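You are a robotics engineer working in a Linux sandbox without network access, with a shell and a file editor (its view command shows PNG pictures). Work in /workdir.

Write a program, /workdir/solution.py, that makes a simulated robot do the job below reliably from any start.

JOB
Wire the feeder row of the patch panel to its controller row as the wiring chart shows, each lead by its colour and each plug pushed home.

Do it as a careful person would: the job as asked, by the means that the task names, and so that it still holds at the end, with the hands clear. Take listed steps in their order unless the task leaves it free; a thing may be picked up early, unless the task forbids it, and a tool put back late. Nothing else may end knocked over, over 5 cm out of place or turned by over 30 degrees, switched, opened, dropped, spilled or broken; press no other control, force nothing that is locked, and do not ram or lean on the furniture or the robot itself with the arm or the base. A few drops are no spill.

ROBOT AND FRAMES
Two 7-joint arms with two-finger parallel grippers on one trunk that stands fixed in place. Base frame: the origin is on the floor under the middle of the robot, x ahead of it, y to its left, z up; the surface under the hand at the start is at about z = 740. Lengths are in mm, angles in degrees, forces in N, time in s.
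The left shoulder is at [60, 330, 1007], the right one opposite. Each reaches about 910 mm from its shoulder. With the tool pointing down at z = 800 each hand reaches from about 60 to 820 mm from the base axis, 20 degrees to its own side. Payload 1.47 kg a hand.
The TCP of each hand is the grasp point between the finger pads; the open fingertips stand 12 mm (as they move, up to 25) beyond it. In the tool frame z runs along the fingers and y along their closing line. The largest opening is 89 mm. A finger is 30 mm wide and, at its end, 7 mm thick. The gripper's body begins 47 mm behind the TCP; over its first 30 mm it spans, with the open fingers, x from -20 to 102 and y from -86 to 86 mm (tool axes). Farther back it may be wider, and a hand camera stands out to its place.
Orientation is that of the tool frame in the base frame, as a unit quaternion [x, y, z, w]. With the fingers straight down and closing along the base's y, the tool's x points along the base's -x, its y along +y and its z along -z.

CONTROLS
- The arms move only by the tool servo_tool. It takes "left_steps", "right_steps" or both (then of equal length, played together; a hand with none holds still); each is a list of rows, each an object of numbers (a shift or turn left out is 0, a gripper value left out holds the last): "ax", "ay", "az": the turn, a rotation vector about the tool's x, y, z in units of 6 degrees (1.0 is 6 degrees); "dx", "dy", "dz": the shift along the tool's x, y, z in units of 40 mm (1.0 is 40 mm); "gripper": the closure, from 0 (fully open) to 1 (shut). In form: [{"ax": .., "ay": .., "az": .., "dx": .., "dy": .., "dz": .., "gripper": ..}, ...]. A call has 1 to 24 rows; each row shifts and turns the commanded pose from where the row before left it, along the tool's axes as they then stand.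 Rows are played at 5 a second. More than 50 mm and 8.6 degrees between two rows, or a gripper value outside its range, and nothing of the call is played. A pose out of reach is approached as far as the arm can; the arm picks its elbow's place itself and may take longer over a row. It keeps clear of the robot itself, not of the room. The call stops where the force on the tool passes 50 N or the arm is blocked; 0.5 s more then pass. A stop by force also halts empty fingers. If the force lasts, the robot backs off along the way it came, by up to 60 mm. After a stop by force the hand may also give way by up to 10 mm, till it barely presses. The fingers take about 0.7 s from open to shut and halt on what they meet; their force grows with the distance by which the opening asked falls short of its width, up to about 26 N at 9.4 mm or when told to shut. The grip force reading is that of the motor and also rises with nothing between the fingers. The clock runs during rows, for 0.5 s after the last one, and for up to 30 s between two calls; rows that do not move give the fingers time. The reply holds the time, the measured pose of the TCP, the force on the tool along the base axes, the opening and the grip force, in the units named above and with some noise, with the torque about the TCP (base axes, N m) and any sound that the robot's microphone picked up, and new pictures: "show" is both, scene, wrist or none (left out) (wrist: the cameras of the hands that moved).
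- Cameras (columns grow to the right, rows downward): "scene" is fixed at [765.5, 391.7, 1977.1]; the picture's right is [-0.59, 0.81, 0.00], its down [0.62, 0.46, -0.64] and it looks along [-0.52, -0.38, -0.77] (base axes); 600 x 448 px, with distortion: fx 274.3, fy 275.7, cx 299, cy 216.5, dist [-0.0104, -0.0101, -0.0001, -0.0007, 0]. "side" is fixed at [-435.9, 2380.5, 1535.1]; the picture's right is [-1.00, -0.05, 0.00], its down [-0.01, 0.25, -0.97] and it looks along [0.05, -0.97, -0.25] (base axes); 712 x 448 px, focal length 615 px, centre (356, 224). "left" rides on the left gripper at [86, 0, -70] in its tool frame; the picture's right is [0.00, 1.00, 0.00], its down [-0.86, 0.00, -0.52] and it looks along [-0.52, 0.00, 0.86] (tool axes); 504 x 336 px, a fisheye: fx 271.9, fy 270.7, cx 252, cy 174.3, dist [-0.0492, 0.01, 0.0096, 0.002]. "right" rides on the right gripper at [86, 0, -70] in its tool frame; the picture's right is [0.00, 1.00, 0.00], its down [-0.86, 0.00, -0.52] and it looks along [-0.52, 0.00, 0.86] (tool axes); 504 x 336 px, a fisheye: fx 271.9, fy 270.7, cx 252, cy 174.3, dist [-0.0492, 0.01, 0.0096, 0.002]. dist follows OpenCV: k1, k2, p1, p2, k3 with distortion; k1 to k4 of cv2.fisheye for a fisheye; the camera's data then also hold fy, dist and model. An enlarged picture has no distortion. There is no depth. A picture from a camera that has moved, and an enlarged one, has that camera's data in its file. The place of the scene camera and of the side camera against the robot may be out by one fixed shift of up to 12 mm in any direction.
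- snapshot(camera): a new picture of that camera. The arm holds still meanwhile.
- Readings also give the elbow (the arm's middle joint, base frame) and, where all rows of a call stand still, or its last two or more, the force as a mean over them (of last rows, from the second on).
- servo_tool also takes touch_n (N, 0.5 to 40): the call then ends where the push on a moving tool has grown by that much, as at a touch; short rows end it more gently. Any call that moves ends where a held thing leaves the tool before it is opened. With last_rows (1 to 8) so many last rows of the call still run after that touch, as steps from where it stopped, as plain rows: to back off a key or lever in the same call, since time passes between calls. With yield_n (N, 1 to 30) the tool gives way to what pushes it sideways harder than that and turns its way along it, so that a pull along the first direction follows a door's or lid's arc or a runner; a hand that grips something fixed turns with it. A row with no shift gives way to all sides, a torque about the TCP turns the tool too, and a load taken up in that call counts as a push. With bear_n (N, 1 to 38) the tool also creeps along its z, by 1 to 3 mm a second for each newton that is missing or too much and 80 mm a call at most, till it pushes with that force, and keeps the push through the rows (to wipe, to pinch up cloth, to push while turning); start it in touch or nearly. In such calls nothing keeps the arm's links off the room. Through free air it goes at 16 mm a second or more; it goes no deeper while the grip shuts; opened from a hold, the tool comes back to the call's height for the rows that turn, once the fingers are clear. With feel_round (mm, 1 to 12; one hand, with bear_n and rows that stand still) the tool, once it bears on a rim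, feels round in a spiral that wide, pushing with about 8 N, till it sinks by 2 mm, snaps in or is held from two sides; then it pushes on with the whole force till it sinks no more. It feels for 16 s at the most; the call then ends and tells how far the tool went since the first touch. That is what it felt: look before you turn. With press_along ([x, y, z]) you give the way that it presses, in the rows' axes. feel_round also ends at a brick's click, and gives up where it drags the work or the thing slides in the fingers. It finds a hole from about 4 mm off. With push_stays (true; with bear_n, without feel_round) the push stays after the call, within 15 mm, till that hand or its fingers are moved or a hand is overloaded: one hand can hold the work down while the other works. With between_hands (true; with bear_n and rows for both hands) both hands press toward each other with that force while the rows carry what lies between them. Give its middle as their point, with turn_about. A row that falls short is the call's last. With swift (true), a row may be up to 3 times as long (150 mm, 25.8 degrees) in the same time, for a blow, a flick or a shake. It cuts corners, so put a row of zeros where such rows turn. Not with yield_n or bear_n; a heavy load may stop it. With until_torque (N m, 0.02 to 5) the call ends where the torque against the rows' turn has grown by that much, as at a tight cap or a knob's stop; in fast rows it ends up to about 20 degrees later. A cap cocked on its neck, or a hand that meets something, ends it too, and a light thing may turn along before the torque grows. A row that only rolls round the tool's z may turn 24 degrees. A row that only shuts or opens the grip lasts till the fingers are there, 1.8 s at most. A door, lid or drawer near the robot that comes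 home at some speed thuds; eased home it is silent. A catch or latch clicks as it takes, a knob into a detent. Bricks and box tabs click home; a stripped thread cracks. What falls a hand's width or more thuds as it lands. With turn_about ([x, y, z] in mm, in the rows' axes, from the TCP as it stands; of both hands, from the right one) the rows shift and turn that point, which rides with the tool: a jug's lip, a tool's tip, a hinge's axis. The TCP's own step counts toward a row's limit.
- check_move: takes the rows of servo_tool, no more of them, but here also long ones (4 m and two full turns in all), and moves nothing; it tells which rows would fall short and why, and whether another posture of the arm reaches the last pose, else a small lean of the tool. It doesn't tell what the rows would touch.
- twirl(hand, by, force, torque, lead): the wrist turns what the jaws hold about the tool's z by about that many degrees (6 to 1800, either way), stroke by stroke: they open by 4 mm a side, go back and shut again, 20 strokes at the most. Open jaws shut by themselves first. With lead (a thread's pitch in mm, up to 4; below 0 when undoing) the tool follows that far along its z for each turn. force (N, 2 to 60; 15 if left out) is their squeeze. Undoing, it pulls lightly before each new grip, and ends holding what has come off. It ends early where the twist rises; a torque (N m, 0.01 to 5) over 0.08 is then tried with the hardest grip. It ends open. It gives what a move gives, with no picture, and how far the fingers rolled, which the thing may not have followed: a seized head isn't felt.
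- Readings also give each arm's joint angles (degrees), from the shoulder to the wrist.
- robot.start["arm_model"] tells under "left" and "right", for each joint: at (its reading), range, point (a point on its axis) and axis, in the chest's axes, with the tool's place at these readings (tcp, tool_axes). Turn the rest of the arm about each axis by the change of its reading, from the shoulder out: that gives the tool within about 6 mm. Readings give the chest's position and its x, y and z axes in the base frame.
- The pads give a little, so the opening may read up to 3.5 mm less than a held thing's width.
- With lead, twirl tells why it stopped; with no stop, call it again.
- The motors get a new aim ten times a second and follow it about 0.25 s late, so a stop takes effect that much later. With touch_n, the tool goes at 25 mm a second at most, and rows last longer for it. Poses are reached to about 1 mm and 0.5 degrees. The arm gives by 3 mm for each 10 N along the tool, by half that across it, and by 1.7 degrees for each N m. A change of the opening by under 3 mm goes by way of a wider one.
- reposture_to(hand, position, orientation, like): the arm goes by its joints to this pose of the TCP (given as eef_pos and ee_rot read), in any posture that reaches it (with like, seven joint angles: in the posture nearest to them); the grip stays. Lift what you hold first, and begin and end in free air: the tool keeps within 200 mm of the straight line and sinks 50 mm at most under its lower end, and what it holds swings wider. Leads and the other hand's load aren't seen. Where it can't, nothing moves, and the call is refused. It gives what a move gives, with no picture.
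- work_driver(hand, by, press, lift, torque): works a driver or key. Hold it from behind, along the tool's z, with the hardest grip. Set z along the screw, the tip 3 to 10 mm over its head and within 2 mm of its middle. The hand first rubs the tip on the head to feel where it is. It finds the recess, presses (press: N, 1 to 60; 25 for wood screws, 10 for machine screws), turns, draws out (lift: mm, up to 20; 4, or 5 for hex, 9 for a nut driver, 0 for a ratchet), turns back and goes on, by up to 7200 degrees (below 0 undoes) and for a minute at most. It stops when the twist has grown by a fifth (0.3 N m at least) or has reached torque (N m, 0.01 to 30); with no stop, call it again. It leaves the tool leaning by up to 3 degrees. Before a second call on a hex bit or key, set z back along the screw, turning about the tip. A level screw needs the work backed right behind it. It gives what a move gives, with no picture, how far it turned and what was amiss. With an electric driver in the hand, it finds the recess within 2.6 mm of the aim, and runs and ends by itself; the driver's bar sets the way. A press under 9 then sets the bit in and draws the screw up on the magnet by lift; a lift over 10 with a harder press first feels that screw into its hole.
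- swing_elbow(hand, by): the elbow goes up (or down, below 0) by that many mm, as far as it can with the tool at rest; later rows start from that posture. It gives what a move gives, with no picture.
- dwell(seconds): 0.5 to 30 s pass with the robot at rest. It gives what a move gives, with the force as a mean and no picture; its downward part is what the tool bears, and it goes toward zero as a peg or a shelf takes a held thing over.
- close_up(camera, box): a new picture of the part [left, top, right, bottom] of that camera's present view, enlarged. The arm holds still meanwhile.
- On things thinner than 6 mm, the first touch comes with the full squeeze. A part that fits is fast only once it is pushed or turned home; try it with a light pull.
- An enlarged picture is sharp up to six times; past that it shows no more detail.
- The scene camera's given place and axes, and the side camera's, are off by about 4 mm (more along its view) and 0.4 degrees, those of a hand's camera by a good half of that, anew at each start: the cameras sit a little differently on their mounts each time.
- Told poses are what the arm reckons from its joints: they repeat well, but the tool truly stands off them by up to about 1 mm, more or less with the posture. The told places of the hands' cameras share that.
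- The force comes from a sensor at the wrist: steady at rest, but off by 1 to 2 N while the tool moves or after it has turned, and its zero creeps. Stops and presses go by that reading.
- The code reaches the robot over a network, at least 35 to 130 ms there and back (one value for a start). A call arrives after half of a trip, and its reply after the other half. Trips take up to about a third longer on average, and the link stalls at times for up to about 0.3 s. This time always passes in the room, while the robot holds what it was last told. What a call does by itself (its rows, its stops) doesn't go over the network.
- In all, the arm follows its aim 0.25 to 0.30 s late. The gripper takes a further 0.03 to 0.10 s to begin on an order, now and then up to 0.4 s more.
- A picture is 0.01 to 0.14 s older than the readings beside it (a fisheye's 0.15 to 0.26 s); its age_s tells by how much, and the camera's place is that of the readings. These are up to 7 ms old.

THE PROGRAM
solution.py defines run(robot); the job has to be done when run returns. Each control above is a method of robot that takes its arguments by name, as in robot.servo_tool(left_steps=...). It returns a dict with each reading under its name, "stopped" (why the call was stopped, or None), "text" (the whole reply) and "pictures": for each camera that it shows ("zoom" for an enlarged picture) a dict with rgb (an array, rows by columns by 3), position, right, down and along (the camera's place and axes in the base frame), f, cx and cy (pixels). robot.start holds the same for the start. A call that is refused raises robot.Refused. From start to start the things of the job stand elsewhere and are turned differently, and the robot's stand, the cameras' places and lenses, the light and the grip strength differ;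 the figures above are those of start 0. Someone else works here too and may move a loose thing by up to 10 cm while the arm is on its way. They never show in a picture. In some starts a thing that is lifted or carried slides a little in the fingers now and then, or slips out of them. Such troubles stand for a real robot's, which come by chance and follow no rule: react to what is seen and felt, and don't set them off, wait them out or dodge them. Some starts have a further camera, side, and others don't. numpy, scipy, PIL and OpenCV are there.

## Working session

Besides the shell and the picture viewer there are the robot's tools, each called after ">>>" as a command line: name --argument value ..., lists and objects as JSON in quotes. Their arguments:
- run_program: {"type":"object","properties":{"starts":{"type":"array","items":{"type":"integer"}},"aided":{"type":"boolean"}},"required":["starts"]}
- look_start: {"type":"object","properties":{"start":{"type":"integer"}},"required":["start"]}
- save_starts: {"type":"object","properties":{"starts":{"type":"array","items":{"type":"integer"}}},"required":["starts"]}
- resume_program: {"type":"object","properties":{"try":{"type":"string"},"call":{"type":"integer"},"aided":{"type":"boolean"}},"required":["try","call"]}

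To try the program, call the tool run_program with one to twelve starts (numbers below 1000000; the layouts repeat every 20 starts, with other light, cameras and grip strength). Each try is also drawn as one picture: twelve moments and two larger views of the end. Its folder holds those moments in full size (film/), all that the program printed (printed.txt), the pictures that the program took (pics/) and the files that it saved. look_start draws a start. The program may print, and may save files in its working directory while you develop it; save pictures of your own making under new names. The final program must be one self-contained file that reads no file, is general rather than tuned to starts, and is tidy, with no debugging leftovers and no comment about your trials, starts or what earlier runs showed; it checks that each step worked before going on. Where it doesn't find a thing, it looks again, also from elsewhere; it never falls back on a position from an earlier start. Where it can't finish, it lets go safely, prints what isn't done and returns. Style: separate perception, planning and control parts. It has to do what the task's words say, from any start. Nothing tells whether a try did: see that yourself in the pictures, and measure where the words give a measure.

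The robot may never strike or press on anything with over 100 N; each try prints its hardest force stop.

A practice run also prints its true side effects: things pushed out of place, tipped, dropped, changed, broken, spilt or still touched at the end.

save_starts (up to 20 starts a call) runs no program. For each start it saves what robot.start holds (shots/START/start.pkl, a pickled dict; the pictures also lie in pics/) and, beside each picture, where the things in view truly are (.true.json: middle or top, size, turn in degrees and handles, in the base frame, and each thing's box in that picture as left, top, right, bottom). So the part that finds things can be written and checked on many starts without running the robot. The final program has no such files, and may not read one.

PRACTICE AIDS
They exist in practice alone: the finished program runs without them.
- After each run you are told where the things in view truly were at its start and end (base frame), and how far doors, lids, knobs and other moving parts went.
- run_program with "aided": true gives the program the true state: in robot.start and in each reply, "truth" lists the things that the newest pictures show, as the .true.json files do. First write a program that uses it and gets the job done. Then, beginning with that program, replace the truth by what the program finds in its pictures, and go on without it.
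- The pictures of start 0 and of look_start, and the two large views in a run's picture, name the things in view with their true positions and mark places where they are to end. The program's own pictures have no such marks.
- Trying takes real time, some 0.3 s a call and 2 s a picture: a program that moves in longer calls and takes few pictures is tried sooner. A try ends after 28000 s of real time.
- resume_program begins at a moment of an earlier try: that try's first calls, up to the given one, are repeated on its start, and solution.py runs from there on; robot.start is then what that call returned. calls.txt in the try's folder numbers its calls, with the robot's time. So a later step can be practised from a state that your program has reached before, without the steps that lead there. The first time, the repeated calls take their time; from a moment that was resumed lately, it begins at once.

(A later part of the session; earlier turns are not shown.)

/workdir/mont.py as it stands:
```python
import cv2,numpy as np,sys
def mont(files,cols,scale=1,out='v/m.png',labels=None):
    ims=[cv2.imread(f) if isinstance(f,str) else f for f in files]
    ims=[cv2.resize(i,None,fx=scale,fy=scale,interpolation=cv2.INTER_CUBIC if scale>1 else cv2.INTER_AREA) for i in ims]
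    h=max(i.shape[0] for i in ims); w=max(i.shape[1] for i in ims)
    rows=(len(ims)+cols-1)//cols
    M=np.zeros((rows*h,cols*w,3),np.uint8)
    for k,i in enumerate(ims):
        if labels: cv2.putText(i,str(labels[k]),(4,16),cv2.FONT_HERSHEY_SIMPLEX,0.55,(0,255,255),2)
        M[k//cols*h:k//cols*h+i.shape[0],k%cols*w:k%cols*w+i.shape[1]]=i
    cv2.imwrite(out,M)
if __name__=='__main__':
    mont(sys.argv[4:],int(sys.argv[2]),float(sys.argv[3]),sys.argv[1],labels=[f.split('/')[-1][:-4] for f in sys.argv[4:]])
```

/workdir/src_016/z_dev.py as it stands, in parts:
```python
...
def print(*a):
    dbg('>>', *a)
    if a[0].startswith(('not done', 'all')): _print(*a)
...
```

View /workdir/v/a.png

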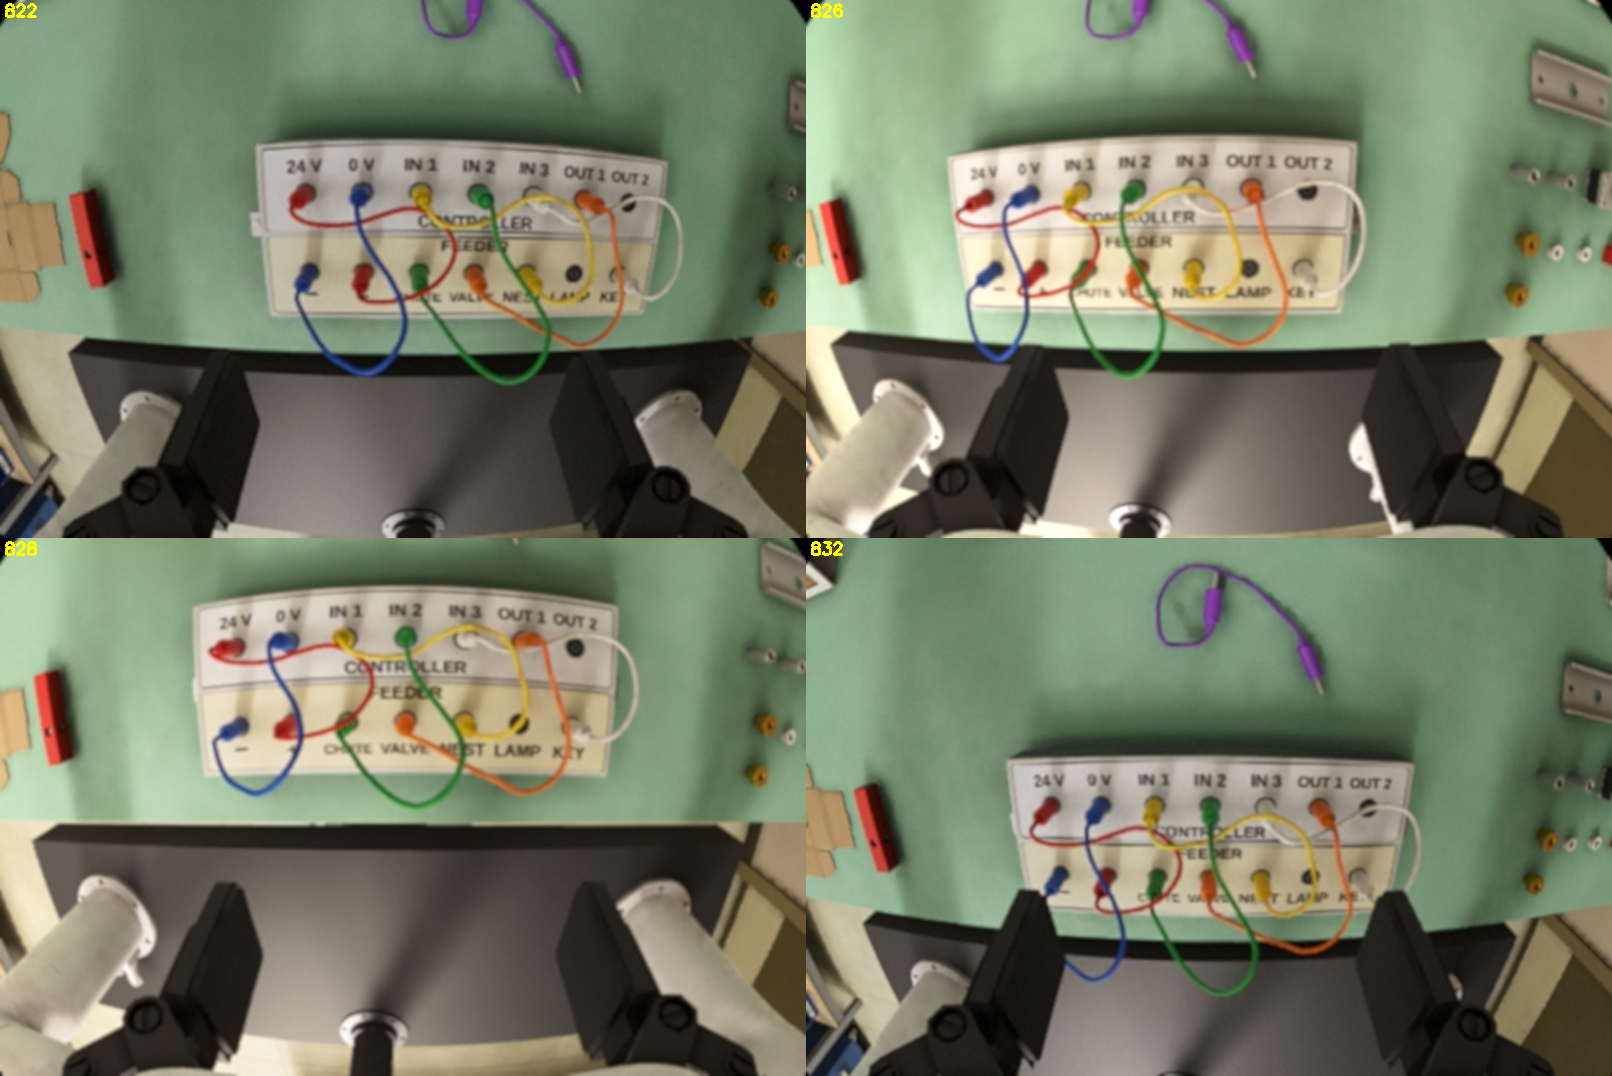

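```bash
cd /workdir && cat > t_drift.py <<'E'
import re,glob,sys,numpy as np
num=lambda s:[float(x) for x in re.findall(r'-?\d+\.?\d*(?:e-?\d+)?',s)]
R=[]
for run in sys.argv[1:]:
  for d in sorted(glob.glob(f'runs/{int(run):03d}_*')):
    cur=None;held=None
    for l in open(d+'/dev.txt'):
        if l.startswith('held'): held=num(l)
        if l.startswith('hole'): cur=dict(d=d,held=held,pts=[],felt=False,n=0)
        elif cur and l.startswith(('entered','felt','pushed')):
            n=num(l.split("['")[0]); cur['pts'].append(n[:7]); cur['felt']|=l.startswith('felt')
        elif cur and (l.startswith('>>') or l.startswith('STEP')):
            cur['ok']=l.startswith('STEP'); R.append(cur); cur=None
ok=[r for r in R if r['ok']]; print(len(R),len(ok))
dr=lambda r:max(np.hypot(*p[4:6]) for p in r['pts'])
print('ok drift pct',np.percentile([dr(r) for r in ok],[50,75,90,95,99,100]).round(1))
print('ok x pct',np.percentile([r['held'][0] for r in ok],[0,1,5,50,95,100]).round(1))
print('ok support pct',np.percentile([r['held'][-1] for r in ok],[0,1,5,10,50]).round(2))
print('ok npush',np.bincount([len(r['pts']) for r in ok]))
for r in R:
    if not r['ok'] or dr(r)>3.5: print(r['d'][5:],r['ok'],r['felt'],r['held'][:4],r['held'][-1],[(p[0],round(np.hypot(*p[4:6]),1),p[3]) for p in r['pts']])
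E
python3 t_drift.py 15 16 21 | cut -c1-330
```

```text
561 481
ok drift pct [0.8 1.3 2.2 2.9 5.2 7. ]
ok x pct [-3.1 -0.9  1.6  3.9  5.2  6.5]
ok support pct [0.65 0.74 0.79 0.82 0.9 ]
ok npush [  0   0   0   4  55  75 199 129  16   3]
015_start20 False True [3.45, 0.48, 23.07, 36.7] 0.77 [(0.4, np.float64(1.7), 1.3), (14.0, np.float64(0.9), 1.8), (14.0, np.float64(1.0), 6.5)]
015_start21 False False [4.88, -0.9, 22.76, 33.0] 0.93 [(6.6, np.float64(0.4), 3.6), (8.8, np.float64(0.4), 3.7), (9.8, np.float64(0.2), 6.3), (10.9, np.float64(0.4), 9.1), (11.4, np.float64(0.6), 11.2), (14.7, np.float64(0.4), 9.8)]
015_start22 False False [6.3, 1.49, 28.16, 35.2] 0.89 [(7.5, np.float64(0.2), 2.6), (9.6, np.float64(0.1), 3.0), (11.0, np.float64(0.3), 6.6), (11.5, np.float64(0.1), 8.7), (14.2, np.float64(0.3), 7.9), (16.0, np.float64(0.2), 8.7)]
015_start23 False True [3.44, -0.87, 22.06, 39.9] 0.75 [(-0.5, np.float64(1.0), 1.1), (9.0, np.float64(1.6), 2.3), (9.0, np.float64(1.5), 6.8), (9.0, np.float64(1.4), 13.5), (9.6, np.float64(1.3), 17.3), (10.5, np.float64(1.4), 21.0), (10.8, np.float64(1.4), 21.7)]
015_start23 True True [4.71, -0.03, 24.44, 29.7] 0.66 [(-3.3, np.float64(0.5), 0.5), (13.1, np.float64(5.1), -2.6), (13.1, np.float64(5.1), 2.2), (13.8, np.float64(5.2), 7.8), (15.6, np.float64(5.1), 7.6)]
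015_start23 False True [2.26, -0.85, 22.79, 36.4] 0.72 [(-0.3, np.float64(1.0), 0.6), (13.9, np.float64(0.8), 1.8), (14.0, np.float64(0.9), 7.6)]
015_start24 False False [2.26, 0.37, 23.63, 37.2] 0.96 [(6.5, np.float64(0.1), 2.8), (9.0, np.float64(0.3), 3.3), (10.1, np.float64(0.1), 6.9), (10.9, np.float64(0.2), 8.7), (11.9, np.float64(0.3), 11.5), (15.6, np.float64(0.2), 9.4)]
015_start25 False False [4.78, 1.67, 22.98, 40.6] 0.94 [(6.8, np.float64(0.9), 3.9), (8.6, np.float64(0.5), 3.7), (9.3, np.float64(0.5), 11.5), (10.1, np.float64(0.6), 15.0), (11.4, np.float64(0.7), 20.3), (11.8, np.float64(0.7), 19.6), (12.3, np.float64(0.5), 21.3)]
015_start25 False True [4.18, 1.6, 23.46, 37.5] 0.75 [(0.9, np.float64(0.6), 0.5), (14.6, np.float64(0.5), -0.3), (14.6, np.float64(0.5), 5.7), (14.5, np.float64(0.6), 13.7)]
015_start26 False False [2.97, 0.22, 23.25, 37.3] 0.91 [(6.4, np.float64(0.4), 2.4), (8.9, np.float64(0.2), 5.1), (10.2, np.float64(0.3), 7.8), (11.3, np.float64(0.1), 10.9), (14.6, np.float64(0.3), 8.7)]
015_start27 False True [3.71, -0.74, 22.92, 38.4] 0.75 [(-0.3, np.float64(0.1), 0.9), (10.4, np.float64(3.2), 1.1), (10.4, np.float64(3.2), 7.7), (10.5, np.float64(3.3), 12.8), (10.7, np.float64(3.2), 15.9), (11.8, np.float64(3.0), 21.4)]
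015_start27 False False [2.2, -0.36, 21.92, 37.0] 0.88 [(7.0, np.float64(0.7), 2.6), (8.4, np.float64(0.7), 5.2), (9.5, np.float64(0.9), 7.9), (10.5, np.float64(0.9), 9.8), (13.8, np.float64(0.9), 9.5)]
015_start28 False True [1.6, 0.77, 20.3, 35.4] 0.64 [(-2.5, np.float64(0.5), 0.7), (2.5, np.float64(5.5), 7.0)]
015_start28 False False [-3.22, 0.54, 12.79, 35.2] 0.33 [(3.5, np.float64(0.2), 0.4), (3.9, np.float64(1.1), 7.7), (6.6, np.float64(3.8), 10.6), (8.6, np.float64(5.7), 10.4), (10.8, np.float64(7.0), 10.2), (13.4, np.float64(7.2), 9.5), (16.0, np.float64(7.9), 8.8), (19.3, np.float64(8.1), 8.6), (19.4, np.float64(7.8), 15.0), (19
015_start28 False False [-3.88, 0.25, 13.56, 35.1] 0.28 [(8.4, np.float64(0.6), 0.1), (10.9, np.float64(1.2), 0.0), (13.0, np.float64(1.0), 0.3), (15.3, np.float64(0.8), 0.3), (17.7, np.float64(1.0), 0.5), (19.3, np.float64(1.1), 3.3), (19.3, np.float64(1.0), 10.4), (19.3, np.float64(1.1), 16.1), (19.3, np.float64(1.1), 23.3)]
015_start28 False False [-0.27, 0.95, 16.83, 37.1] 0.23 [(7.7, np.float64(0.7), 0.4), (9.7, np.float64(0.6), 0.4), (12.2, np.float64(0.9), 0.6), (14.1, np.float64(1.2), 0.7), (16.8, np.float64(1.6), 1.0), (19.0, np.float64(0.9), 1.4), (19.1, np.float64(0.8), 8.4), (19.1, np.float64(0.7), 12.9), (19.1, np.float64(0.7), 21.2)]
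015_start28 False False [-0.35, 0.76, 16.88, 35.0] 0.23 [(8.0, np.float64(0.3), 0.3), (10.2, np.float64(0.3), 0.4), (12.8, np.float64(0.3), 0.8), (14.9, np.float64(0.4), 1.0), (17.2, np.float64(0.1), 1.3), (19.4, np.float64(0.3), 2.7), (19.3, np.float64(0.2), 9.2), (19.4, np.float64(0.3), 16.0), (19.4, np.float64(0.2), 21.6)]
015_start28 False False [-0.47, 0.54, 17.34, 36.5] 0.22 [(7.8, np.float64(0.2), 1.3), (10.3, np.float64(0.5), 0.9), (12.2, np.float64(0.6), 1.0), (15.4, np.float64(0.3), 1.1), (17.3, np.float64(1.0), 1.2), (19.2, np.float64(0.8), 3.0), (19.3, np.float64(0.8), 11.7), (19.3, np.float64(0.8), 16.3), (19.4, np.float64(0.8), 21.6)]
015_start28 False False [-1.02, 0.47, 17.11, 35.9] 0.22 [(8.5, np.float64(1.0), 0.3), (10.6, np.float64(1.1), 0.4), (12.8, np.float64(1.0), 0.3), (15.4, np.float64(0.1), 0.3), (18.4, np.float64(0.7), 0.4), (19.4, np.float64(0.4), 4.9), (19.4, np.float64(0.5), 11.5), (19.4, np.float64(0.5), 16.0), (19.5, np.float64(0.4), 23.3)]
015_start28 False False [-3.08, 0.75, 12.97, 34.4] 0.32 [(8.4, np.float64(1.0), 1.8), (9.9, np.float64(1.2), 2.1), (12.6, np.float64(1.1), 2.5), (14.7, np.float64(1.6), 3.5), (16.8, np.float64(2.2), 3.7), (19.1, np.float64(2.3), 6.0), (19.3, np.float64(2.2), 11.6), (19.3, np.float64(2.2), 17.3), (19.4, np.float64(2.2), 24.3)]
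015_start28 False False [-0.48, 0.72, 16.73, 34.4] 0.28 [(8.2, np.float64(0.8), -0.5), (10.7, np.float64(0.8), -0.3), (13.1, np.float64(0.6), -0.5), (15.2, np.float64(0.5), -0.6), (17.8, np.float64(0.7), -0.6), (19.2, np.float64(0.8), 1.5), (19.2, np.float64(0.7), 8.1), (19.2, np.float64(0.7), 15.2), (19.3, np.float64(0.7), 20.6
015_start28 False False [-0.34, 1.43, 17.18, 34.7] 0.36 [(8.3, np.float64(0.1), 0.4), (10.5, np.float64(0.4), 0.3), (13.0, np.float64(0.7), 0.6), (15.6, np.float64(0.3), 0.4), (17.9, np.float64(0.3), 0.2), (19.2, np.float64(0.3), 3.0), (19.2, np.float64(0.2), 8.9), (19.3, np.float64(0.2), 15.9), (19.3, np.float64(0.3), 24.2)]
015_start28 False False [-0.68, 0.71, 16.74, 33.4] 0.27 [(8.3, np.float64(0.2), 0.3), (10.4, np.float64(0.3), 0.5), (13.5, np.float64(0.6), 0.6), (15.6, np.float64(0.6), 0.4), (18.0, np.float64(0.4), 0.2), (19.2, np.float64(0.5), 3.6), (19.2, np.float64(0.4), 11.6), (19.2, np.float64(0.4), 16.2), (19.3, np.float64(0.4), 23.4)]
015_start28 False False [-1.38, 1.45, 15.91, 35.2] 0.35 [(7.6, np.float64(1.0), -0.1), (9.8, np.float64(0.5), -0.1), (12.3, np.float64(0.6), 0.1), (14.7, np.float64(0.5), -0.3), (17.2, np.float64(0.8), 0.0), (19.2, np.float64(0.6), 2.0), (19.2, np.float64(0.6), 8.8), (19.2, np.float64(0.6), 16.0), (19.3, np.float64(0.5), 21.0), 
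015_start28 False False [-0.65, 0.88, 16.6, 34.9] 0.22 [(8.0, np.float64(0.2), 0.1), (10.0, np.float64(0.4), -0.1), (12.7, np.float64(0.6), -0.2), (14.8, np.float64(0.5), -0.2), (17.3, np.float64(0.5), 0.0), (19.2, np.float64(0.6), 2.4), (19.3, np.float64(0.6), 7.5), (19.3, np.float64(0.5), 15.9), (19.4, np.float64(0.6), 20.2), 
015_start28 False False [-1.39, 0.9, 16.82, 35.4] 0.25 [(7.9, np.float64(0.4), 0.4), (10.7, np.float64(0.4), 0.5), (12.7, np.float64(0.3), 0.4), (15.2, np.float64(0.4), 0.6), (17.7, np.float64(0.2), 0.7), (19.3, np.float64(0.4), 5.4), (19.3, np.float64(0.4), 10.9), (19.4, np.float64(0.4), 16.4), (19.4, np.float64(0.3), 21.8)]
015_start28 False False [-0.64, 0.69, 16.61, 34.8] 0.25 [(7.5, np.float64(1.1), 0.1), (10.0, np.float64(1.0), 0.1), (12.3, np.float64(1.2), 0.1), (14.7, np.float64(1.1), 0.4), (17.1, np.float64(0.9), 0.5), (19.4, np.float64(1.0), 3.1), (19.4, np.float64(1.0), 8.8), (19.4, np.float64(1.0), 16.1), (19.4, np.float64(1.0), 21.5)]
015_start28 False False [-1.57, 0.54, 14.95, 34.1] 0.39 [(8.0, np.float64(0.8), 0.4), (10.1, np.float64(0.8), 0.3), (12.4, np.float64(0.9), 0.5), (14.9, np.float64(0.8), 0.8), (17.5, np.float64(0.8), 0.4), (19.0, np.float64(0.7), 2.9), (19.0, np.float64(0.7), 8.7), (19.1, np.float64(0.8), 15.9), (19.1, np.float64(0.8), 21.7)]
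015_start28 False False [-0.79, 0.69, 17.39, 34.4] 0.3 [(8.5, np.float64(0.4), 0.4), (10.7, np.float64(0.6), 0.3), (13.2, np.float64(0.5), 0.2), (15.7, np.float64(0.7), 0.5), (18.4, np.float64(0.4), 0.5), (19.1, np.float64(0.6), 6.2), (19.1, np.float64(0.5), 11.5), (19.2, np.float64(0.5), 18.6), (19.2, np.float64(0.6), 21.5)]
015_start28 False False [-0.53, 1.28, 17.8, 34.1] 0.49 [(7.8, np.float64(0.3), -0.1), (9.6, np.float64(0.2), -0.1), (11.9, np.float64(0.3), -0.3), (14.5, np.float64(0.4), 0.1), (17.1, np.float64(0.3), -0.2), (19.2, np.float64(0.4), 0.0), (19.2, np.float64(0.3), 7.9), (19.2, np.float64(0.4), 12.5), (19.3, np.float64(0.4), 20.7), 
015_start28 False False [-1.3, 0.76, 16.85, 35.6] 0.33 [(8.5, np.float64(0.4), -0.1), (10.5, np.float64(0.5), 0.0), (12.7, np.float64(0.5), 0.2), (14.7, np.float64(0.3), 0.0), (17.9, np.float64(0.5), -0.2), (19.2, np.float64(0.4), 2.6), (19.2, np.float64(0.4), 8.8), (19.2, np.float64(0.4), 16.9), (19.3, np.float64(0.5), 21.6)]
015_start28 False False [-0.86, 0.7, 16.12, 36.1] 0.32 [(7.8, np.float64(0.5), 0.3), (10.2, np.float64(0.4), 0.0), (12.7, np.float64(0.4), 0.4), (15.2, np.float64(0.5), 0.5), (17.5, np.float64(0.6), 0.5), (19.0, np.float64(0.9), 3.3), (19.0, np.float64(0.9), 11.5), (19.0, np.float64(0.8), 16.2), (19.1, np.float64(0.9), 23.3)]
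015_start29 False False [2.74, 0.74, 22.2, 37.6] 0.95 [(6.4, np.float64(0.8), 0.4), (9.2, np.float64(0.9), 3.8), (10.9, np.float64(1.1), 7.4), (14.0, np.float64(0.8), 6.7)]
015_start30 False False [3.21, -0.05, 22.72, 37.4] 0.93 [(6.2, np.float64(1.3), 2.5), (8.7, np.float64(0.9), 4.9), (10.2, np.float64(1.0), 7.9), (10.9, np.float64(1.1), 10.2), (14.5, np.float64(1.2), 8.6)]
015_start35 False False [3.26, 0.97, 23.58, 38.2] 0.91 [(6.7, np.float64(0.7), 3.0), (8.5, np.float64(0.8), 4.8), (9.2, np.float64(0.6), 7.9), (10.2, np.float64(0.6), 10.5), (11.1, np.float64(0.7), 13.2), (15.1, np.float64(0.2), 10.6)]
016_start31 False True [2.89, 0.55, 23.59, 40.7] 0.91 [(1.2, np.float64(1.0), -0.3), (15.4, np.float64(3.3), 0.0), (15.4, np.float64(3.3), 5.9), (15.5, np.float64(3.2), 9.7), (15.5, np.float64(3.3), 13.5)]
016_start32 False False [1.43, 1.67, 25.19, 41.3] 0.8 [(5.5, np.float64(1.8), 5.2), (9.2, np.float64(1.9), 6.7), (9.7, np.float64(1.9), 12.4), (10.3, np.float64(2.0), 17.5), (11.0, np.float64(2.1), 20.4), (11.7, np.float64(2.3), 23.8)]
016_start32 False True [2.38, 1.59, 24.79, 37.5] 0.83 [(0.8, np.float64(0.9), 0.5), (16.7, np.float64(2.5), 0.5), (16.7, np.float64(2.5), 7.9), (16.7, np.float64(2.5), 12.1), (16.7, np.float64(2.6), 15.6)]
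016_start33 False False [5.01, -0.56, 20.65, 34.8] 0.78 [(5.9, np.float64(0.6), 3.8), (8.7, np.float64(1.0), 5.9), (10.1, np.float64(0.7), 9.5), (12.3, np.float64(0.8), 9.7), (14.9, np.float64(0.8), 11.4), (15.0, np.float64(0.7), 16.2)]
016_start34 False True [2.05, -0.84, 24.66, 40.1] 0.8 [(1.8, np.float64(0.3), 0.0), (14.5, np.float64(1.3), 0.7), (14.4, np.float64(1.4), 5.0), (14.8, np.float64(1.2), 10.6), (15.5, np.float64(1.4), 12.5)]
016_start36 True True [1.58, 2.09, 25.61, 38.9] 0.79 [(0.7, np.float64(0.7), 1.2), (10.4, np.float64(3.0), 1.6), (10.4, np.float64(3.0), 6.2), (10.5, np.float64(3.2), 12.8), (11.0, np.float64(3.3), 15.4), (12.6, np.float64(3.8), 17.9), (15.4, np.float64(4.1), 15.1)]
016_start36 True True [-0.44, 1.92, 27.39, 40.2] 0.79 [(0.5, np.float64(0.7), 0.8), (10.8, np.float64(4.4), -0.3), (10.8, np.float64(4.5), 5.2), (10.8, np.float64(4.7), 11.2), (11.2, np.float64(4.8), 14.5), (14.0, np.float64(5.3), 13.7), (15.9, np.float64(5.1), 14.4)]
016_start36 False True [1.66, 0.96, 24.85, 34.6] 0.74 [(0.5, np.float64(0.1), 0.7), (11.9, np.float64(5.4), 0.1), (11.8, np.float64(5.5), 4.8), (11.9, np.float64(5.6), 11.1), (12.1, np.float64(5.3), 13.4), (16.1, np.float64(5.2), 11.6), (16.2, np.float64(5.2), 16.3), (16.3, np.float64(5.0), 19.7), (16.4, np.float64(4.8), 21.6)]
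016_start37 False True [3.17, 0.42, 22.42, 38.0] 0.88 [(-0.6, np.float64(0.8), 0.6), (14.9, np.float64(1.1), 0.8), (15.0, np.float64(1.1), 5.8), (15.0, np.float64(1.1), 13.4)]
016_start38 False False [1.06, -0.41, 23.86, 36.2] 0.89 [(6.5, np.float64(1.0), 3.2), (8.5, np.float64(0.8), 5.9), (9.7, np.float64(0.9), 8.1), (10.8, np.float64(0.7), 11.0), (14.0, np.float64(0.7), 9.5), (15.2, np.float64(0.9), 12.2)]
016_start39 False True [0.33, 1.88, 27.68, 35.6] 0.77 [(1.1, np.float64(0.5), 1.3), (12.6, np.float64(2.6), 0.5), (12.6, np.float64(2.7), 6.3), (12.7, np.float64(2.7), 14.4), (14.9, np.float64(3.0), 13.9), (16.5, np.float64(3.0), 16.9), (16.6, np.float64(3.0), 23.1)]
016_start39 False True [1.88, 1.76, 24.4, 38.5] 0.83 [(1.2, np.float64(0.8), 1.2), (9.7, np.float64(1.4), 0.9), (9.7, np.float64(1.4), 5.9), (9.8, np.float64(1.6), 13.9), (10.1, np.float64(1.6), 17.9), (10.8, np.float64(1.7), 22.3)]
016_start39 False False [1.43, 1.69, 25.21, 39.2] 0.8 [(6.0, np.float64(1.2), 5.5), (9.8, np.float64(1.6), 7.3), (10.0, np.float64(1.6), 11.1), (11.0, np.float64(1.7), 14.6), (11.7, np.float64(1.8), 18.8), (12.5, np.float64(2.1), 21.4)]
016_start39 False True [1.47, 1.49, 24.99, 39.1] 0.82 [(1.9, np.float64(1.6), 1.0), (10.2, np.float64(1.7), 1.4), (10.3, np.float64(1.7), 5.3), (10.3, np.float64(1.9), 12.3), (10.9, np.float64(2.0), 15.6), (11.7, np.float64(2.1), 19.2), (12.3, np.float64(2.1), 21.8)]
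016_start39 False True [1.84, 1.71, 25.01, 37.6] 0.84 [(1.4, np.float64(0.9), 0.7), (10.9, np.float64(1.7), 0.6), (10.8, np.float64(1.6), 5.1), (10.9, np.float64(1.7), 12.3), (11.1, np.float64(1.8), 15.5), (12.4, np.float64(1.8), 18.8), (14.6, np.float64(1.9), 16.5), (15.6, np.float64(1.9), 20.1)]
016_start43 False False [2.69, -0.39, 24.03, 34.4] 0.8 [(6.5, np.float64(1.8), 2.8), (9.4, np.float64(1.8), 3.1), (10.2, np.float64(1.9), 6.8), (11.4, np.float64(1.6), 9.7), (14.1, np.float64(1.7), 9.0), (15.9, np.float64(1.7), 9.6), (16.3, np.float64(1.7), 14.4)]
016_start45 False True [4.25, 0.95, 22.84, 36.7] 0.93 [(-3.6, np.float64(1.3), 2.2), (2.0, np.float64(3.0), 4.9)]
016_start45 False True [2.42, 1.0, 23.77, 31.8] 0.79 [(0.6, np.float64(1.9), 1.1), (14.2, np.float64(2.8), 3.3), (14.2, np.float64(2.8), 10.1), (14.7, np.float64(3.0), 16.2), (14.9, np.float64(3.4), 21.1)]
016_start45 False False [2.84, 1.23, 22.32, 34.6] 0.87 [(6.7, np.float64(0.4), 2.5), (9.3, np.float64(0.5), 2.1), (10.3, np.float64(0.3), 6.6), (11.4, np.float64(0.6), 10.0), (12.9, np.float64(0.4), 12.0), (13.8, np.float64(0.6), 15.4), (14.3, np.float64(1.5), 21.5)]
016_start45 False True [2.64, 1.07, 23.12, 32.4] 0.67 [(1.2, np.float64(1.1), 1.1), (9.2, np.float64(0.8), 0.3), (9.2, np.float64(0.6), 8.6), (9.2, np.float64(0.6), 13.8), (10.6, np.float64(0.7), 18.1), (11.7, np.float64(1.0), 17.2), (13.5, np.float64(1.7), 17.1), (15.6, np.float64(2.7), 19.3), (15.7, np.float64(2.6), 22.6)]
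016_start45 False False [1.29, 1.14, 23.18, 33.4] 0.77 [(5.3, np.float64(2.1), 3.0), (8.7, np.float64(2.4), 3.3), (10.1, np.float64(2.1), 6.8), (11.2, np.float64(2.3), 10.9), (12.7, np.float64(2.2), 13.7), (14.2, np.float64(2.5), 16.5), (14.7, np.float64(2.7), 19.9), (14.9, np.float64(3.5), 22.8)]
016_start45 False False [2.73, 1.08, 20.21, 33.5] 0.85 [(6.8, np.float64(0.2), 2.6), (8.8, np.float64(0.2), 3.0), (9.8, np.float64(0.2), 6.5), (11.0, np.float64(0.3), 9.5), (12.5, np.float64(0.2), 12.2), (13.2, np.float64(0.6), 16.1), (13.6, np.float64(1.2), 21.4)]
016_start45 False False [2.49, -0.42, 22.55, 37.9] 0.8 [(5.9, np.float64(0.8), 3.0), (8.6, np.float64(0.6), 6.9), (10.1, np.float64(0.8), 9.7), (12.6, np.float64(0.7), 10.4), (14.3, np.float64(0.3), 9.9), (14.8, np.float64(0.2), 15.7)]
016_start48 False True [-1.97, 0.61, 24.52, 36.5] 0.79 [(-1.3, np.float64(0.5), 0.4), (14.4, np.float64(1.1), -0.3), (14.4, np.float64(1.1), 4.9), (14.4, np.float64(1.0), 12.8)]
016_start49 False True [0.77, 0.12, 27.04, 38.9] 0.76 [(1.6, np.float64(0.7), -1.1), (11.0, np.float64(1.1), -0.9), (11.1, np.float64(1.1), 3.8), (11.2, np.float64(1.2), 10.9), (11.9, np.float64(1.4), 13.9), (15.8, np.float64(1.8), 11.5), (16.0, np.float64(2.2), 17.9)]
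021_start101 False False [4.11, 0.97, 22.72, 36.1] 0.85 [(5.6, np.float64(0.2), 3.3), (9.3, np.float64(0.4), 3.6), (10.3, np.float64(0.4), 6.3), (11.5, np.float64(0.2), 9.5), (13.6, np.float64(0.5), 9.3), (15.9, np.float64(0.5), 9.4), (15.9, np.float64(0.5), 14.1)]
021_start103 False False [4.73, 2.07, 24.14, 36.7] 0.9 [(6.1, np.float64(1.7), 3.5), (9.6, np.float64(1.8), 2.5), (10.5, np.float64(1.8), 8.7), (11.3, np.float64(2.0), 11.0), (12.4, np.float64(1.9), 14.2), (16.7, np.float64(3.7), 10.2), (16.7, np.float64(3.6), 16.0), (16.7, np.float64(3.7), 19.4), (16.7, np.float64(3.7), 21.7)]
021_start103 False False [2.42, 2.02, 24.01, 38.7] 0.89 [(5.6, np.float64(0.9), 3.8), (9.4, np.float64(0.9), 4.6), (10.2, np.float64(1.3), 9.3), (10.9, np.float64(1.2), 11.5), (12.1, np.float64(1.7), 15.1), (16.2, np.float64(3.3), 7.0), (16.3, np.float64(3.2), 15.5), (16.2, np.float64(3.3), 20.8), (16.2, np.float64(3.3), 23.0)]
021_start103 False True [1.98, 2.31, 25.38, 36.0] 0.83 [(0.8, np.float64(0.5), 0.7), (4.1, np.float64(2.2), 8.5), (5.7, np.float64(1.8), 14.9), (7.8, np.float64(2.6), 12.7), (9.7, np.float64(3.3), 14.4), (11.9, np.float64(3.5), 15.0), (14.4, np.float64(3.8), 14.6), (16.4, np.float64(4.4), 15.4), (18.8, np.float64(4.8), 16.0), (2
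021_start103 False False [-2.54, 1.91, 27.63, 42.8] 0.84 [(5.6, np.float64(1.0), 2.9), (9.1, np.float64(1.3), 5.2), (9.9, np.float64(1.3), 10.5), (10.8, np.float64(2.0), 13.5), (15.5, np.float64(3.6), 7.7), (16.7, np.float64(3.6), 11.3), (16.8, np.float64(3.8), 17.0), (16.9, np.float64(4.0), 20.9), (17.0, np.float64(4.5), 22.5)]
021_start103 False True [4.39, 0.68, 21.43, 38.1] 0.79 [(-1.2, np.float64(0.5), 0.5), (4.2, np.float64(5.5), 0.7), (4.2, np.float64(5.5), 9.3), (5.4, np.float64(5.4), 13.7), (8.0, np.float64(3.8), 16.9), (10.3, np.float64(2.4), 16.5), (14.5, np.float64(0.5), 11.2), (14.6, np.float64(0.5), 16.0)]
021_start105 True True [2.22, 1.86, 24.72, 39.2] 0.82 [(0.2, np.float64(0.8), 0.8), (10.1, np.float64(2.5), 1.7), (10.1, np.float64(2.5), 6.4), (10.3, np.float64(2.6), 14.6), (13.8, np.float64(3.9), 12.5), (14.8, np.float64(3.9), 14.3)]
021_start105 True True [3.13, 1.7, 24.47, 39.5] 0.87 [(0.6, np.float64(1.0), 0.9), (9.5, np.float64(1.2), 1.4), (9.5, np.float64(1.2), 9.3), (9.5, np.float64(1.3), 16.2), (11.4, np.float64(2.3), 15.1), (15.8, np.float64(3.7), 13.7)]
021_start105 False True [4.55, -1.12, 22.27, 36.6] 0.87 [(-3.3, np.float64(1.1), 1.8), (11.4, np.float64(0.4), 0.9), (11.3, np.float64(0.4), 5.8), (11.5, np.float64(0.3), 13.4), (13.3, np.float64(0.8), 11.2), (13.4, np.float64(0.7), 18.4), (13.7, np.float64(0.8), 20.5), (14.0, np.float64(0.9), 22.0)]
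021_start105 True False [3.21, 1.65, 24.7, 39.5] 0.84 [(6.6, np.float64(1.6), 4.1), (8.9, np.float64(1.6), 3.9), (9.5, np.float64(1.6), 7.8), (10.4, np.float64(1.7), 11.7), (11.3, np.float64(1.6), 15.6), (16.4, np.float64(3.5), 9.9), (16.4, np.float64(3.6), 15.0)]
021_start105 False False [3.79, 1.2, 25.38, 39.8] 0.94 [(6.1, np.float64(0.4), 2.6), (8.8, np.float64(0.1), 5.4), (10.1, np.float64(0.5), 9.1), (11.4, np.float64(0.2), 13.0), (15.6, np.float64(1.2), 7.7), (15.6, np.float64(1.2), 16.2)]
021_start108 True True [0.37, 1.53, 26.97, 40.6] 0.77 [(1.2, np.float64(0.8), 1.3), (10.6, np.float64(4.4), 2.3), (10.6, np.float64(4.5), 6.9), (10.6, np.float64(4.5), 15.6), (13.1, np.float64(6.0), 15.9), (14.4, np.float64(6.0), 20.4), (15.5, np.float64(6.2), 19.5)]
021_start108 True True [2.25, 1.84, 24.83, 37.1] 0.85 [(0.7, np.float64(0.6), 0.6), (10.6, np.float64(1.0), -0.1), (10.7, np.float64(1.1), 5.7), (10.6, np.float64(1.1), 14.4), (12.5, np.float64(2.1), 17.1), (16.4, np.float64(3.6), 10.6), (17.1, np.float64(3.6), 16.3)]
021_start108 False False [-4.03, 0.96, 26.08, 37.3] 0.89 [(5.7, np.float64(0.2), 2.5), (8.5, np.float64(0.1), 5.8), (9.6, np.float64(0.1), 8.0), (10.7, np.float64(0.3), 11.7), (14.0, np.float64(0.2), 9.7), (14.7, np.float64(0.2), 14.1)]
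021_start109 False False [3.19, 1.12, 22.74, 37.4] 0.89 [(6.9, np.float64(0.6), 2.0), (8.0, np.float64(0.7), 2.1), (9.7, np.float64(0.6), 5.9), (11.4, np.float64(0.6), 10.2), (13.8, np.float64(0.5), 8.8), (15.4, np.float64(0.2), 9.8), (15.5, np.float64(0.3), 17.3)]
021_start112 False True [1.48, 2.29, 26.8, 38.6] 0.78 [(1.2, np.float64(0.4), 1.2), (7.0, np.float64(2.1), 0.1), (6.9, np.float64(2.2), 5.4), (7.2, np.float64(2.1), 14.3), (8.4, np.float64(3.2), 16.2), (9.4, np.float64(4.5), 20.7), (9.9, np.float64(5.4), 20.5), (10.6, np.float64(6.4), 20.4), (11.0, np.float64(7.7), 19.6), (12.5,
021_start112 False True [-3.03, 2.04, 25.29, 34.8] 0.8 [(3.1, np.float64(0.5), 1.8), (11.8, np.float64(4.5), 9.4), (13.2, np.float64(4.0), 10.6), (15.3, np.float64(2.8), 10.2), (18.1, np.float64(1.9), 10.2), (20.3, np.float64(1.7), 10.0)]
021_start112 True True [0.45, 2.22, 26.47, 38.4] 0.86 [(0.7, np.float64(0.3), 0.2), (17.0, np.float64(5.8), 0.8), (17.0, np.float64(5.8), 5.0), (17.1, np.float64(5.8), 12.4)]
021_start112 True True [1.0, 2.22, 25.97, 38.0] 0.84 [(1.1, np.float64(0.4), 1.4), (13.5, np.float64(4.0), 1.3), (13.4, np.float64(4.1), 5.2), (13.4, np.float64(4.2), 12.0), (15.9, np.float64(4.2), 11.5), (17.0, np.float64(4.1), 14.7)]
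021_start112 False True [2.56, 2.48, 26.01, 38.3] 0.85 [(1.8, np.float64(1.6), 0.3), (10.3, np.float64(1.5), 0.1), (10.3, np.float64(1.4), 4.2), (10.4, np.float64(1.5), 11.0), (10.6, np.float64(1.5), 14.7), (16.3, np.float64(3.6), 8.6), (16.7, np.float64(3.6), 12.5)]
021_start113 False True [3.92, -0.34, 25.16, 38.2] 0.73 [(0.6, np.float64(0.5), 0.7), (10.6, np.float64(1.4), 1.3), (10.5, np.float64(1.5), 9.0), (10.7, np.float64(1.5), 14.3), (12.9, np.float64(2.4), 14.4), (13.1, np.float64(2.5), 18.8), (14.1, np.float64(2.8), 19.6), (14.3, np.float64(3.0), 22.9)]
021_start113 False False [4.4, -0.59, 22.13, 36.2] 0.87 [(6.6, np.float64(0.2), 2.8), (7.9, np.float64(0.2), 5.4), (9.1, np.float64(0.2), 7.1), (10.1, np.float64(0.3), 10.0), (13.5, np.float64(0.2), 10.0), (14.5, np.float64(0.4), 12.4)]
021_start114 False False [0.61, 0.49, 24.44, 37.5] 0.87 [(5.7, np.float64(0.7), 3.9), (8.9, np.float64(0.7), 6.1), (9.0, np.float64(0.6), 9.2), (10.2, np.float64(0.7), 12.9), (15.5, np.float64(1.9), 6.5), (15.7, np.float64(1.9), 13.6)]
021_start115 False False [2.93, 0.66, 23.79, 37.3] 0.95 [(5.4, np.float64(0.5), 4.3), (8.8, np.float64(0.5), 5.4), (10.2, np.float64(0.3), 8.5), (10.7, np.float64(0.3), 10.3), (13.7, np.float64(0.7), 9.9), (15.6, np.float64(0.4), 11.8), (15.6, np.float64(0.5), 16.3)]
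021_start116 False False [4.82, 0.63, 21.92, 36.6] 0.93 [(7.2, np.float64(0.8), 2.6), (9.3, np.float64(0.8), 4.0), (10.1, np.float64(0.9), 6.0), (11.5, np.float64(1.0), 9.8), (12.3, np.float64(0.7), 11.8), (15.8, np.float64(0.6), 10.3), (15.9, np.float64(0.6), 14.4)]
021_start118 True True [0.12, -0.09, 26.19, 40.1] 0.65 [(0.9, np.float64(1.0), 0.5), (16.8, np.float64(5.2), 0.4), (16.8, np.float64(5.1), 5.7), (16.7, np.float64(5.2), 13.1)]
021_start118 True False [2.29, 2.3, 25.34, 37.8] 0.85 [(6.2, np.float64(1.7), 3.8), (10.2, np.float64(2.1), 3.2), (10.7, np.float64(1.8), 9.1), (12.0, np.float64(2.0), 13.6), (16.7, np.float64(3.3), 3.7), (16.7, np.float64(3.5), 10.8), (16.9, np.float64(3.5), 18.1)]
021_start118 False False [2.83, 2.16, 23.54, 37.8] 0.84 [(6.3, np.float64(0.7), 4.6), (9.5, np.float64(0.9), 4.4), (10.0, np.float64(1.0), 10.2), (10.8, np.float64(0.8), 11.8), (12.1, np.float64(1.1), 15.8), (16.2, np.float64(2.5), 9.4), (16.2, np.float64(2.4), 16.6), (16.2, np.float64(2.5), 21.4)]
021_start118 False True [-0.35, -0.05, 27.77, 35.9] 0.71 [(2.8, np.float64(0.7), 1.9), (8.3, np.float64(3.2), 0.9), (8.2, np.float64(3.3), 8.0), (8.3, np.float64(3.3), 12.9), (10.3, np.float64(3.6), 12.7), (11.6, np.float64(4.0), 16.8), (12.1, np.float64(5.8), 19.2), (13.7, np.float64(6.8), 19.6), (13.8, np.float64(6.9), 22.0)]
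021_start118 True True [0.27, 2.07, 28.4, 40.7] 0.84 [(2.0, np.float64(0.0), 1.9), (11.6, np.float64(5.6), 1.8), (11.5, np.float64(5.6), 7.1), (11.7, np.float64(5.5), 15.0), (15.3, np.float64(6.9), 11.5), (17.1, np.float64(7.0), 13.7)]
021_start118 False False [2.28, -0.17, 24.83, 38.0] 0.88 [(7.1, np.float64(0.8), 2.6), (8.4, np.float64(0.7), 5.1), (9.5, np.float64(0.9), 7.9), (10.9, np.float64(0.9), 10.8), (13.3, np.float64(0.7), 9.6), (15.2, np.float64(0.8), 11.9), (15.3, np.float64(0.8), 17.4)]
021_start119 False False [4.03, -0.3, 21.71, 36.3] 0.82 [(7.0, np.float64(0.3), 3.2), (8.8, np.float64(0.1), 5.3), (10.4, np.float64(0.5), 10.1), (11.7, np.float64(0.4), 12.0), (12.3, np.float64(0.3), 18.4), (13.2, np.float64(1.0), 21.6)]
021_start119 False False [4.69, -0.7, 21.86, 36.7] 0.87 [(6.1, np.float64(0.7), 2.7), (9.1, np.float64(0.5), 6.7), (9.9, np.float64(0.6), 8.3), (11.0, np.float64(0.6), 11.4), (14.2, np.float64(0.5), 8.5), (14.9, np.float64(0.5), 13.6)]
```

```bash
cd /workdir && cat t_ins.py; echo -----; cat t_fit3.py; sed -n 1,29p dev.py; nproc
```

```text
from dev import *
def poses(d):
    log=pickle.load(open(d+'/log.pkl','rb')); st={}; out={}
    for k,name,kw,r in log:
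        st.update(r); out[k]={}
        for h in HANDS:
            axes=Rotation.from_quat(st[h+'_ee_rot']).as_matrix()
            y,p,ro=Rotation.from_matrix(axes*[1.,-1,-1]).as_euler('ZYX',degrees=True)
            out[k][h]=Pose(np.array(st[h+'_eef_pos']),y,-p,ro)
    return out
def nums(x): return [float(v) for v in re.findall(r'-?\d+\.?\d*(?:e-?\d+)?',x)]
def collect(run):
    cases=[]
    for d in sorted(glob.glob(f'runs/{run:03d}_start*')):
        panel,L=setup(d); P=poses(d); n=0; held={h:[] for h in HANDS}; cur=None
        for x in open(d+'/dev.txt'):
            m=re.match(r'  #(\d+)',x)
            if m: n=int(m.group(1)); continue
            if x.startswith('STEP'): col=x.split()[1]
            if x.startswith('  near'): fresh=True
            if x.startswith('held'):
                hand=x.split()[1]; v=nums(x); mid=np.array(v[:3]); g=Plug(mid,unit(np.array(v[4:7])-mid))
                if fresh: held[hand]=[]; fresh=False
                held[hand].append(dict(n=n,file=picfile(d,n),pose=P[n][hand],grip=g,sup=v[-1]))
            if x.startswith('hole'):
                hh=held[hand][-1]; tip=hh['pose'].to_base(hh['grip'].tip); S=panel.sockets.reshape(-1,3); k=np.linalg.norm(S-tip,axis=1).argmin()
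                cur=dict(d=d,col=col,hand=hand,row=k//7,lens=L[hand],held=list(held[hand]),socket=S[k],hole=S[k]+nums(x)[:3],steps=[]); cases.append(cur)
            if x.startswith(('entered','felt','pushed')):
                v=nums(x); cur['steps'].append((x.split()[0],v[0],np.array(v[1:4]),np.array(v[4:7]),P[n][hand]))
            if x.startswith('gap'): cur['gap']=dict(file=picfile(d,n),pose=P[n][hand],val=nums(x)[0])
    return cases
if __name__=='__main__':
    C=collect(int(sys.argv[1])); pickle.dump([{**c,'lens':(c['lens'].mount,c['lens'].gain),'held':[{**h,'pose':tuple(h['pose']),'grip':tuple(h['grip'])} for h in c['held']],'steps':[(*s[:4],tuple(s[4])) for s in c['steps']],'gap':{**c['gap'],'pose':tuple(c['gap']['pose'])} if 'gap' in c else None} for c in C],open(f'ins{sys.argv[1]}.pkl','wb'))
    out=[]
    for c in C:
        if len(c['steps'])>1 and c['steps'][1][0]=='felt' and c['held'][-1]['sup']>0.5:
            yaw=c['held'][-1]['pose'].yaw; o=c['steps'][1][3]
            out.append(f"{c['d'][-2:]}{c['col'][:2]}{c['row']} d{c['steps'][0][1]:.1f} u{o@heading(yaw):.1f} v{o@heading(yaw+90):.1f}")
    print(len(C),' | '.join(out))
-----
from t_fit2 import *
S,R=pickle.load(open('fit2.pkl','rb'))
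idx=[i for i,r in enumerate(R) if abs(r['rim'][0])>3.0 or abs(r['old'][0])>3.0 or abs(r['rimM'][0])>3.5]
ims=[];lab=[]
for i in idx:
    c=S[i];r=R[i]; print(c['d'][5:],c['col'],c['row'],c['held'][-1]['n'],c['steps'][1][0],'d%.1f'%c['steps'][1][1],' '.join('%s e%.1f l%.0f s%.2f|'%(k,*r[k][:3]) for k in r),'ok' if c['gap'] else 'FAIL', len(c['steps']))
e=np.array([r['old'][0] for r in R]); felt=np.array([c['steps'][1][0]=='felt' for c in S])
print(np.histogram(e[felt],np.arange(-5,5.1,0.5))[0])
for row in (0,1):
  for hand in HANDS:
    m=np.array([c['row']==row and c['hand']==hand for c in S]); 
    side=np.array([ (c['steps'][1][3] if c['steps'][1][0]=='felt' else c['steps'][0][3])@heading(c['held'][-1]['pose'][1]+90) for c in S])
    print(row,hand,m.sum(),'felt',felt[m].mean().round(2),'u felt',np.median(e[m&felt]).round(2),'direct',np.median(e[m&~felt]).round(2),'v felt',np.median(side[m&felt]).round(2),side[m&felt].std().round(2),'v direct',np.median(side[m&~felt]).round(2))
"""offline helpers"""
import sys,os,glob,json,pickle,importlib.util,cv2,numpy as np
from mont import mont
np.set_printoptions(suppress=True,precision=2,linewidth=200)
def dbg(*a): print(*a)
def build(extra=None):
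    files=sorted(f for f in glob.glob('/workdir/src/[a-w]_*.py'))
    return ''.join(open(f).read() for f in files)
exec(compile(build(),'sol','exec'),globals())
def pic(path):
    path=path.replace('.png','').replace('.json','')
    p=json.load(open(path+'.json')); p['rgb']=cv2.imread(path+'.png')[:,:,::-1].copy(); return p
def pics(d,kind=''):
    return sorted([f for f in glob.glob(d+'/pics/*%s*.png'%kind)],key=lambda x:int(os.path.basename(x).split('_')[0]))
def bgr(a): return np.clip(a[...,::-1],0,255).astype(np.uint8).copy()
def truth0(s):
    t=json.load(open(glob.glob(f'/workdir/shots/{s%20}/pics/*scene*.true.json')[0])); return t['things'] if isinstance(t,dict) else t
def lenses011(s):
    mid,yaw,m=pickle.load(open('/workdir/cal011.pkl','rb'))[s]; panel=Panel(mid,yaw)
    f=[x for x in pics(f'/workdir/runs/011_start{s}') if '000_' not in x]; L={}
    for h in HANDS:
        L[h]=Lens(); L[h].mount=m[h]; cs=[]
        for x in f[3:7]+f[8:]:
            if h in x:
                v=View(pic(x),L[h]); cs.append(np.median(v.sample(v.project((panel.sockets[1:,1:]+panel.sockets[1:,:-1])/2))[0],0))
        L[h].gain=200/np.median(cs,0)
    return panel,L,[View(pic(x),L[x.split('_')[-1][:-4]]) for x in f]
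def draw(view,plug,parts=('pin','barrel','sleeve'),col=(0,255,255),im=None,k=1):
    im=cv2.resize(bgr(view.rgb),None,fx=k,fy=k,interpolation=cv2.INTER_CUBIC) if im is None else im
2
```

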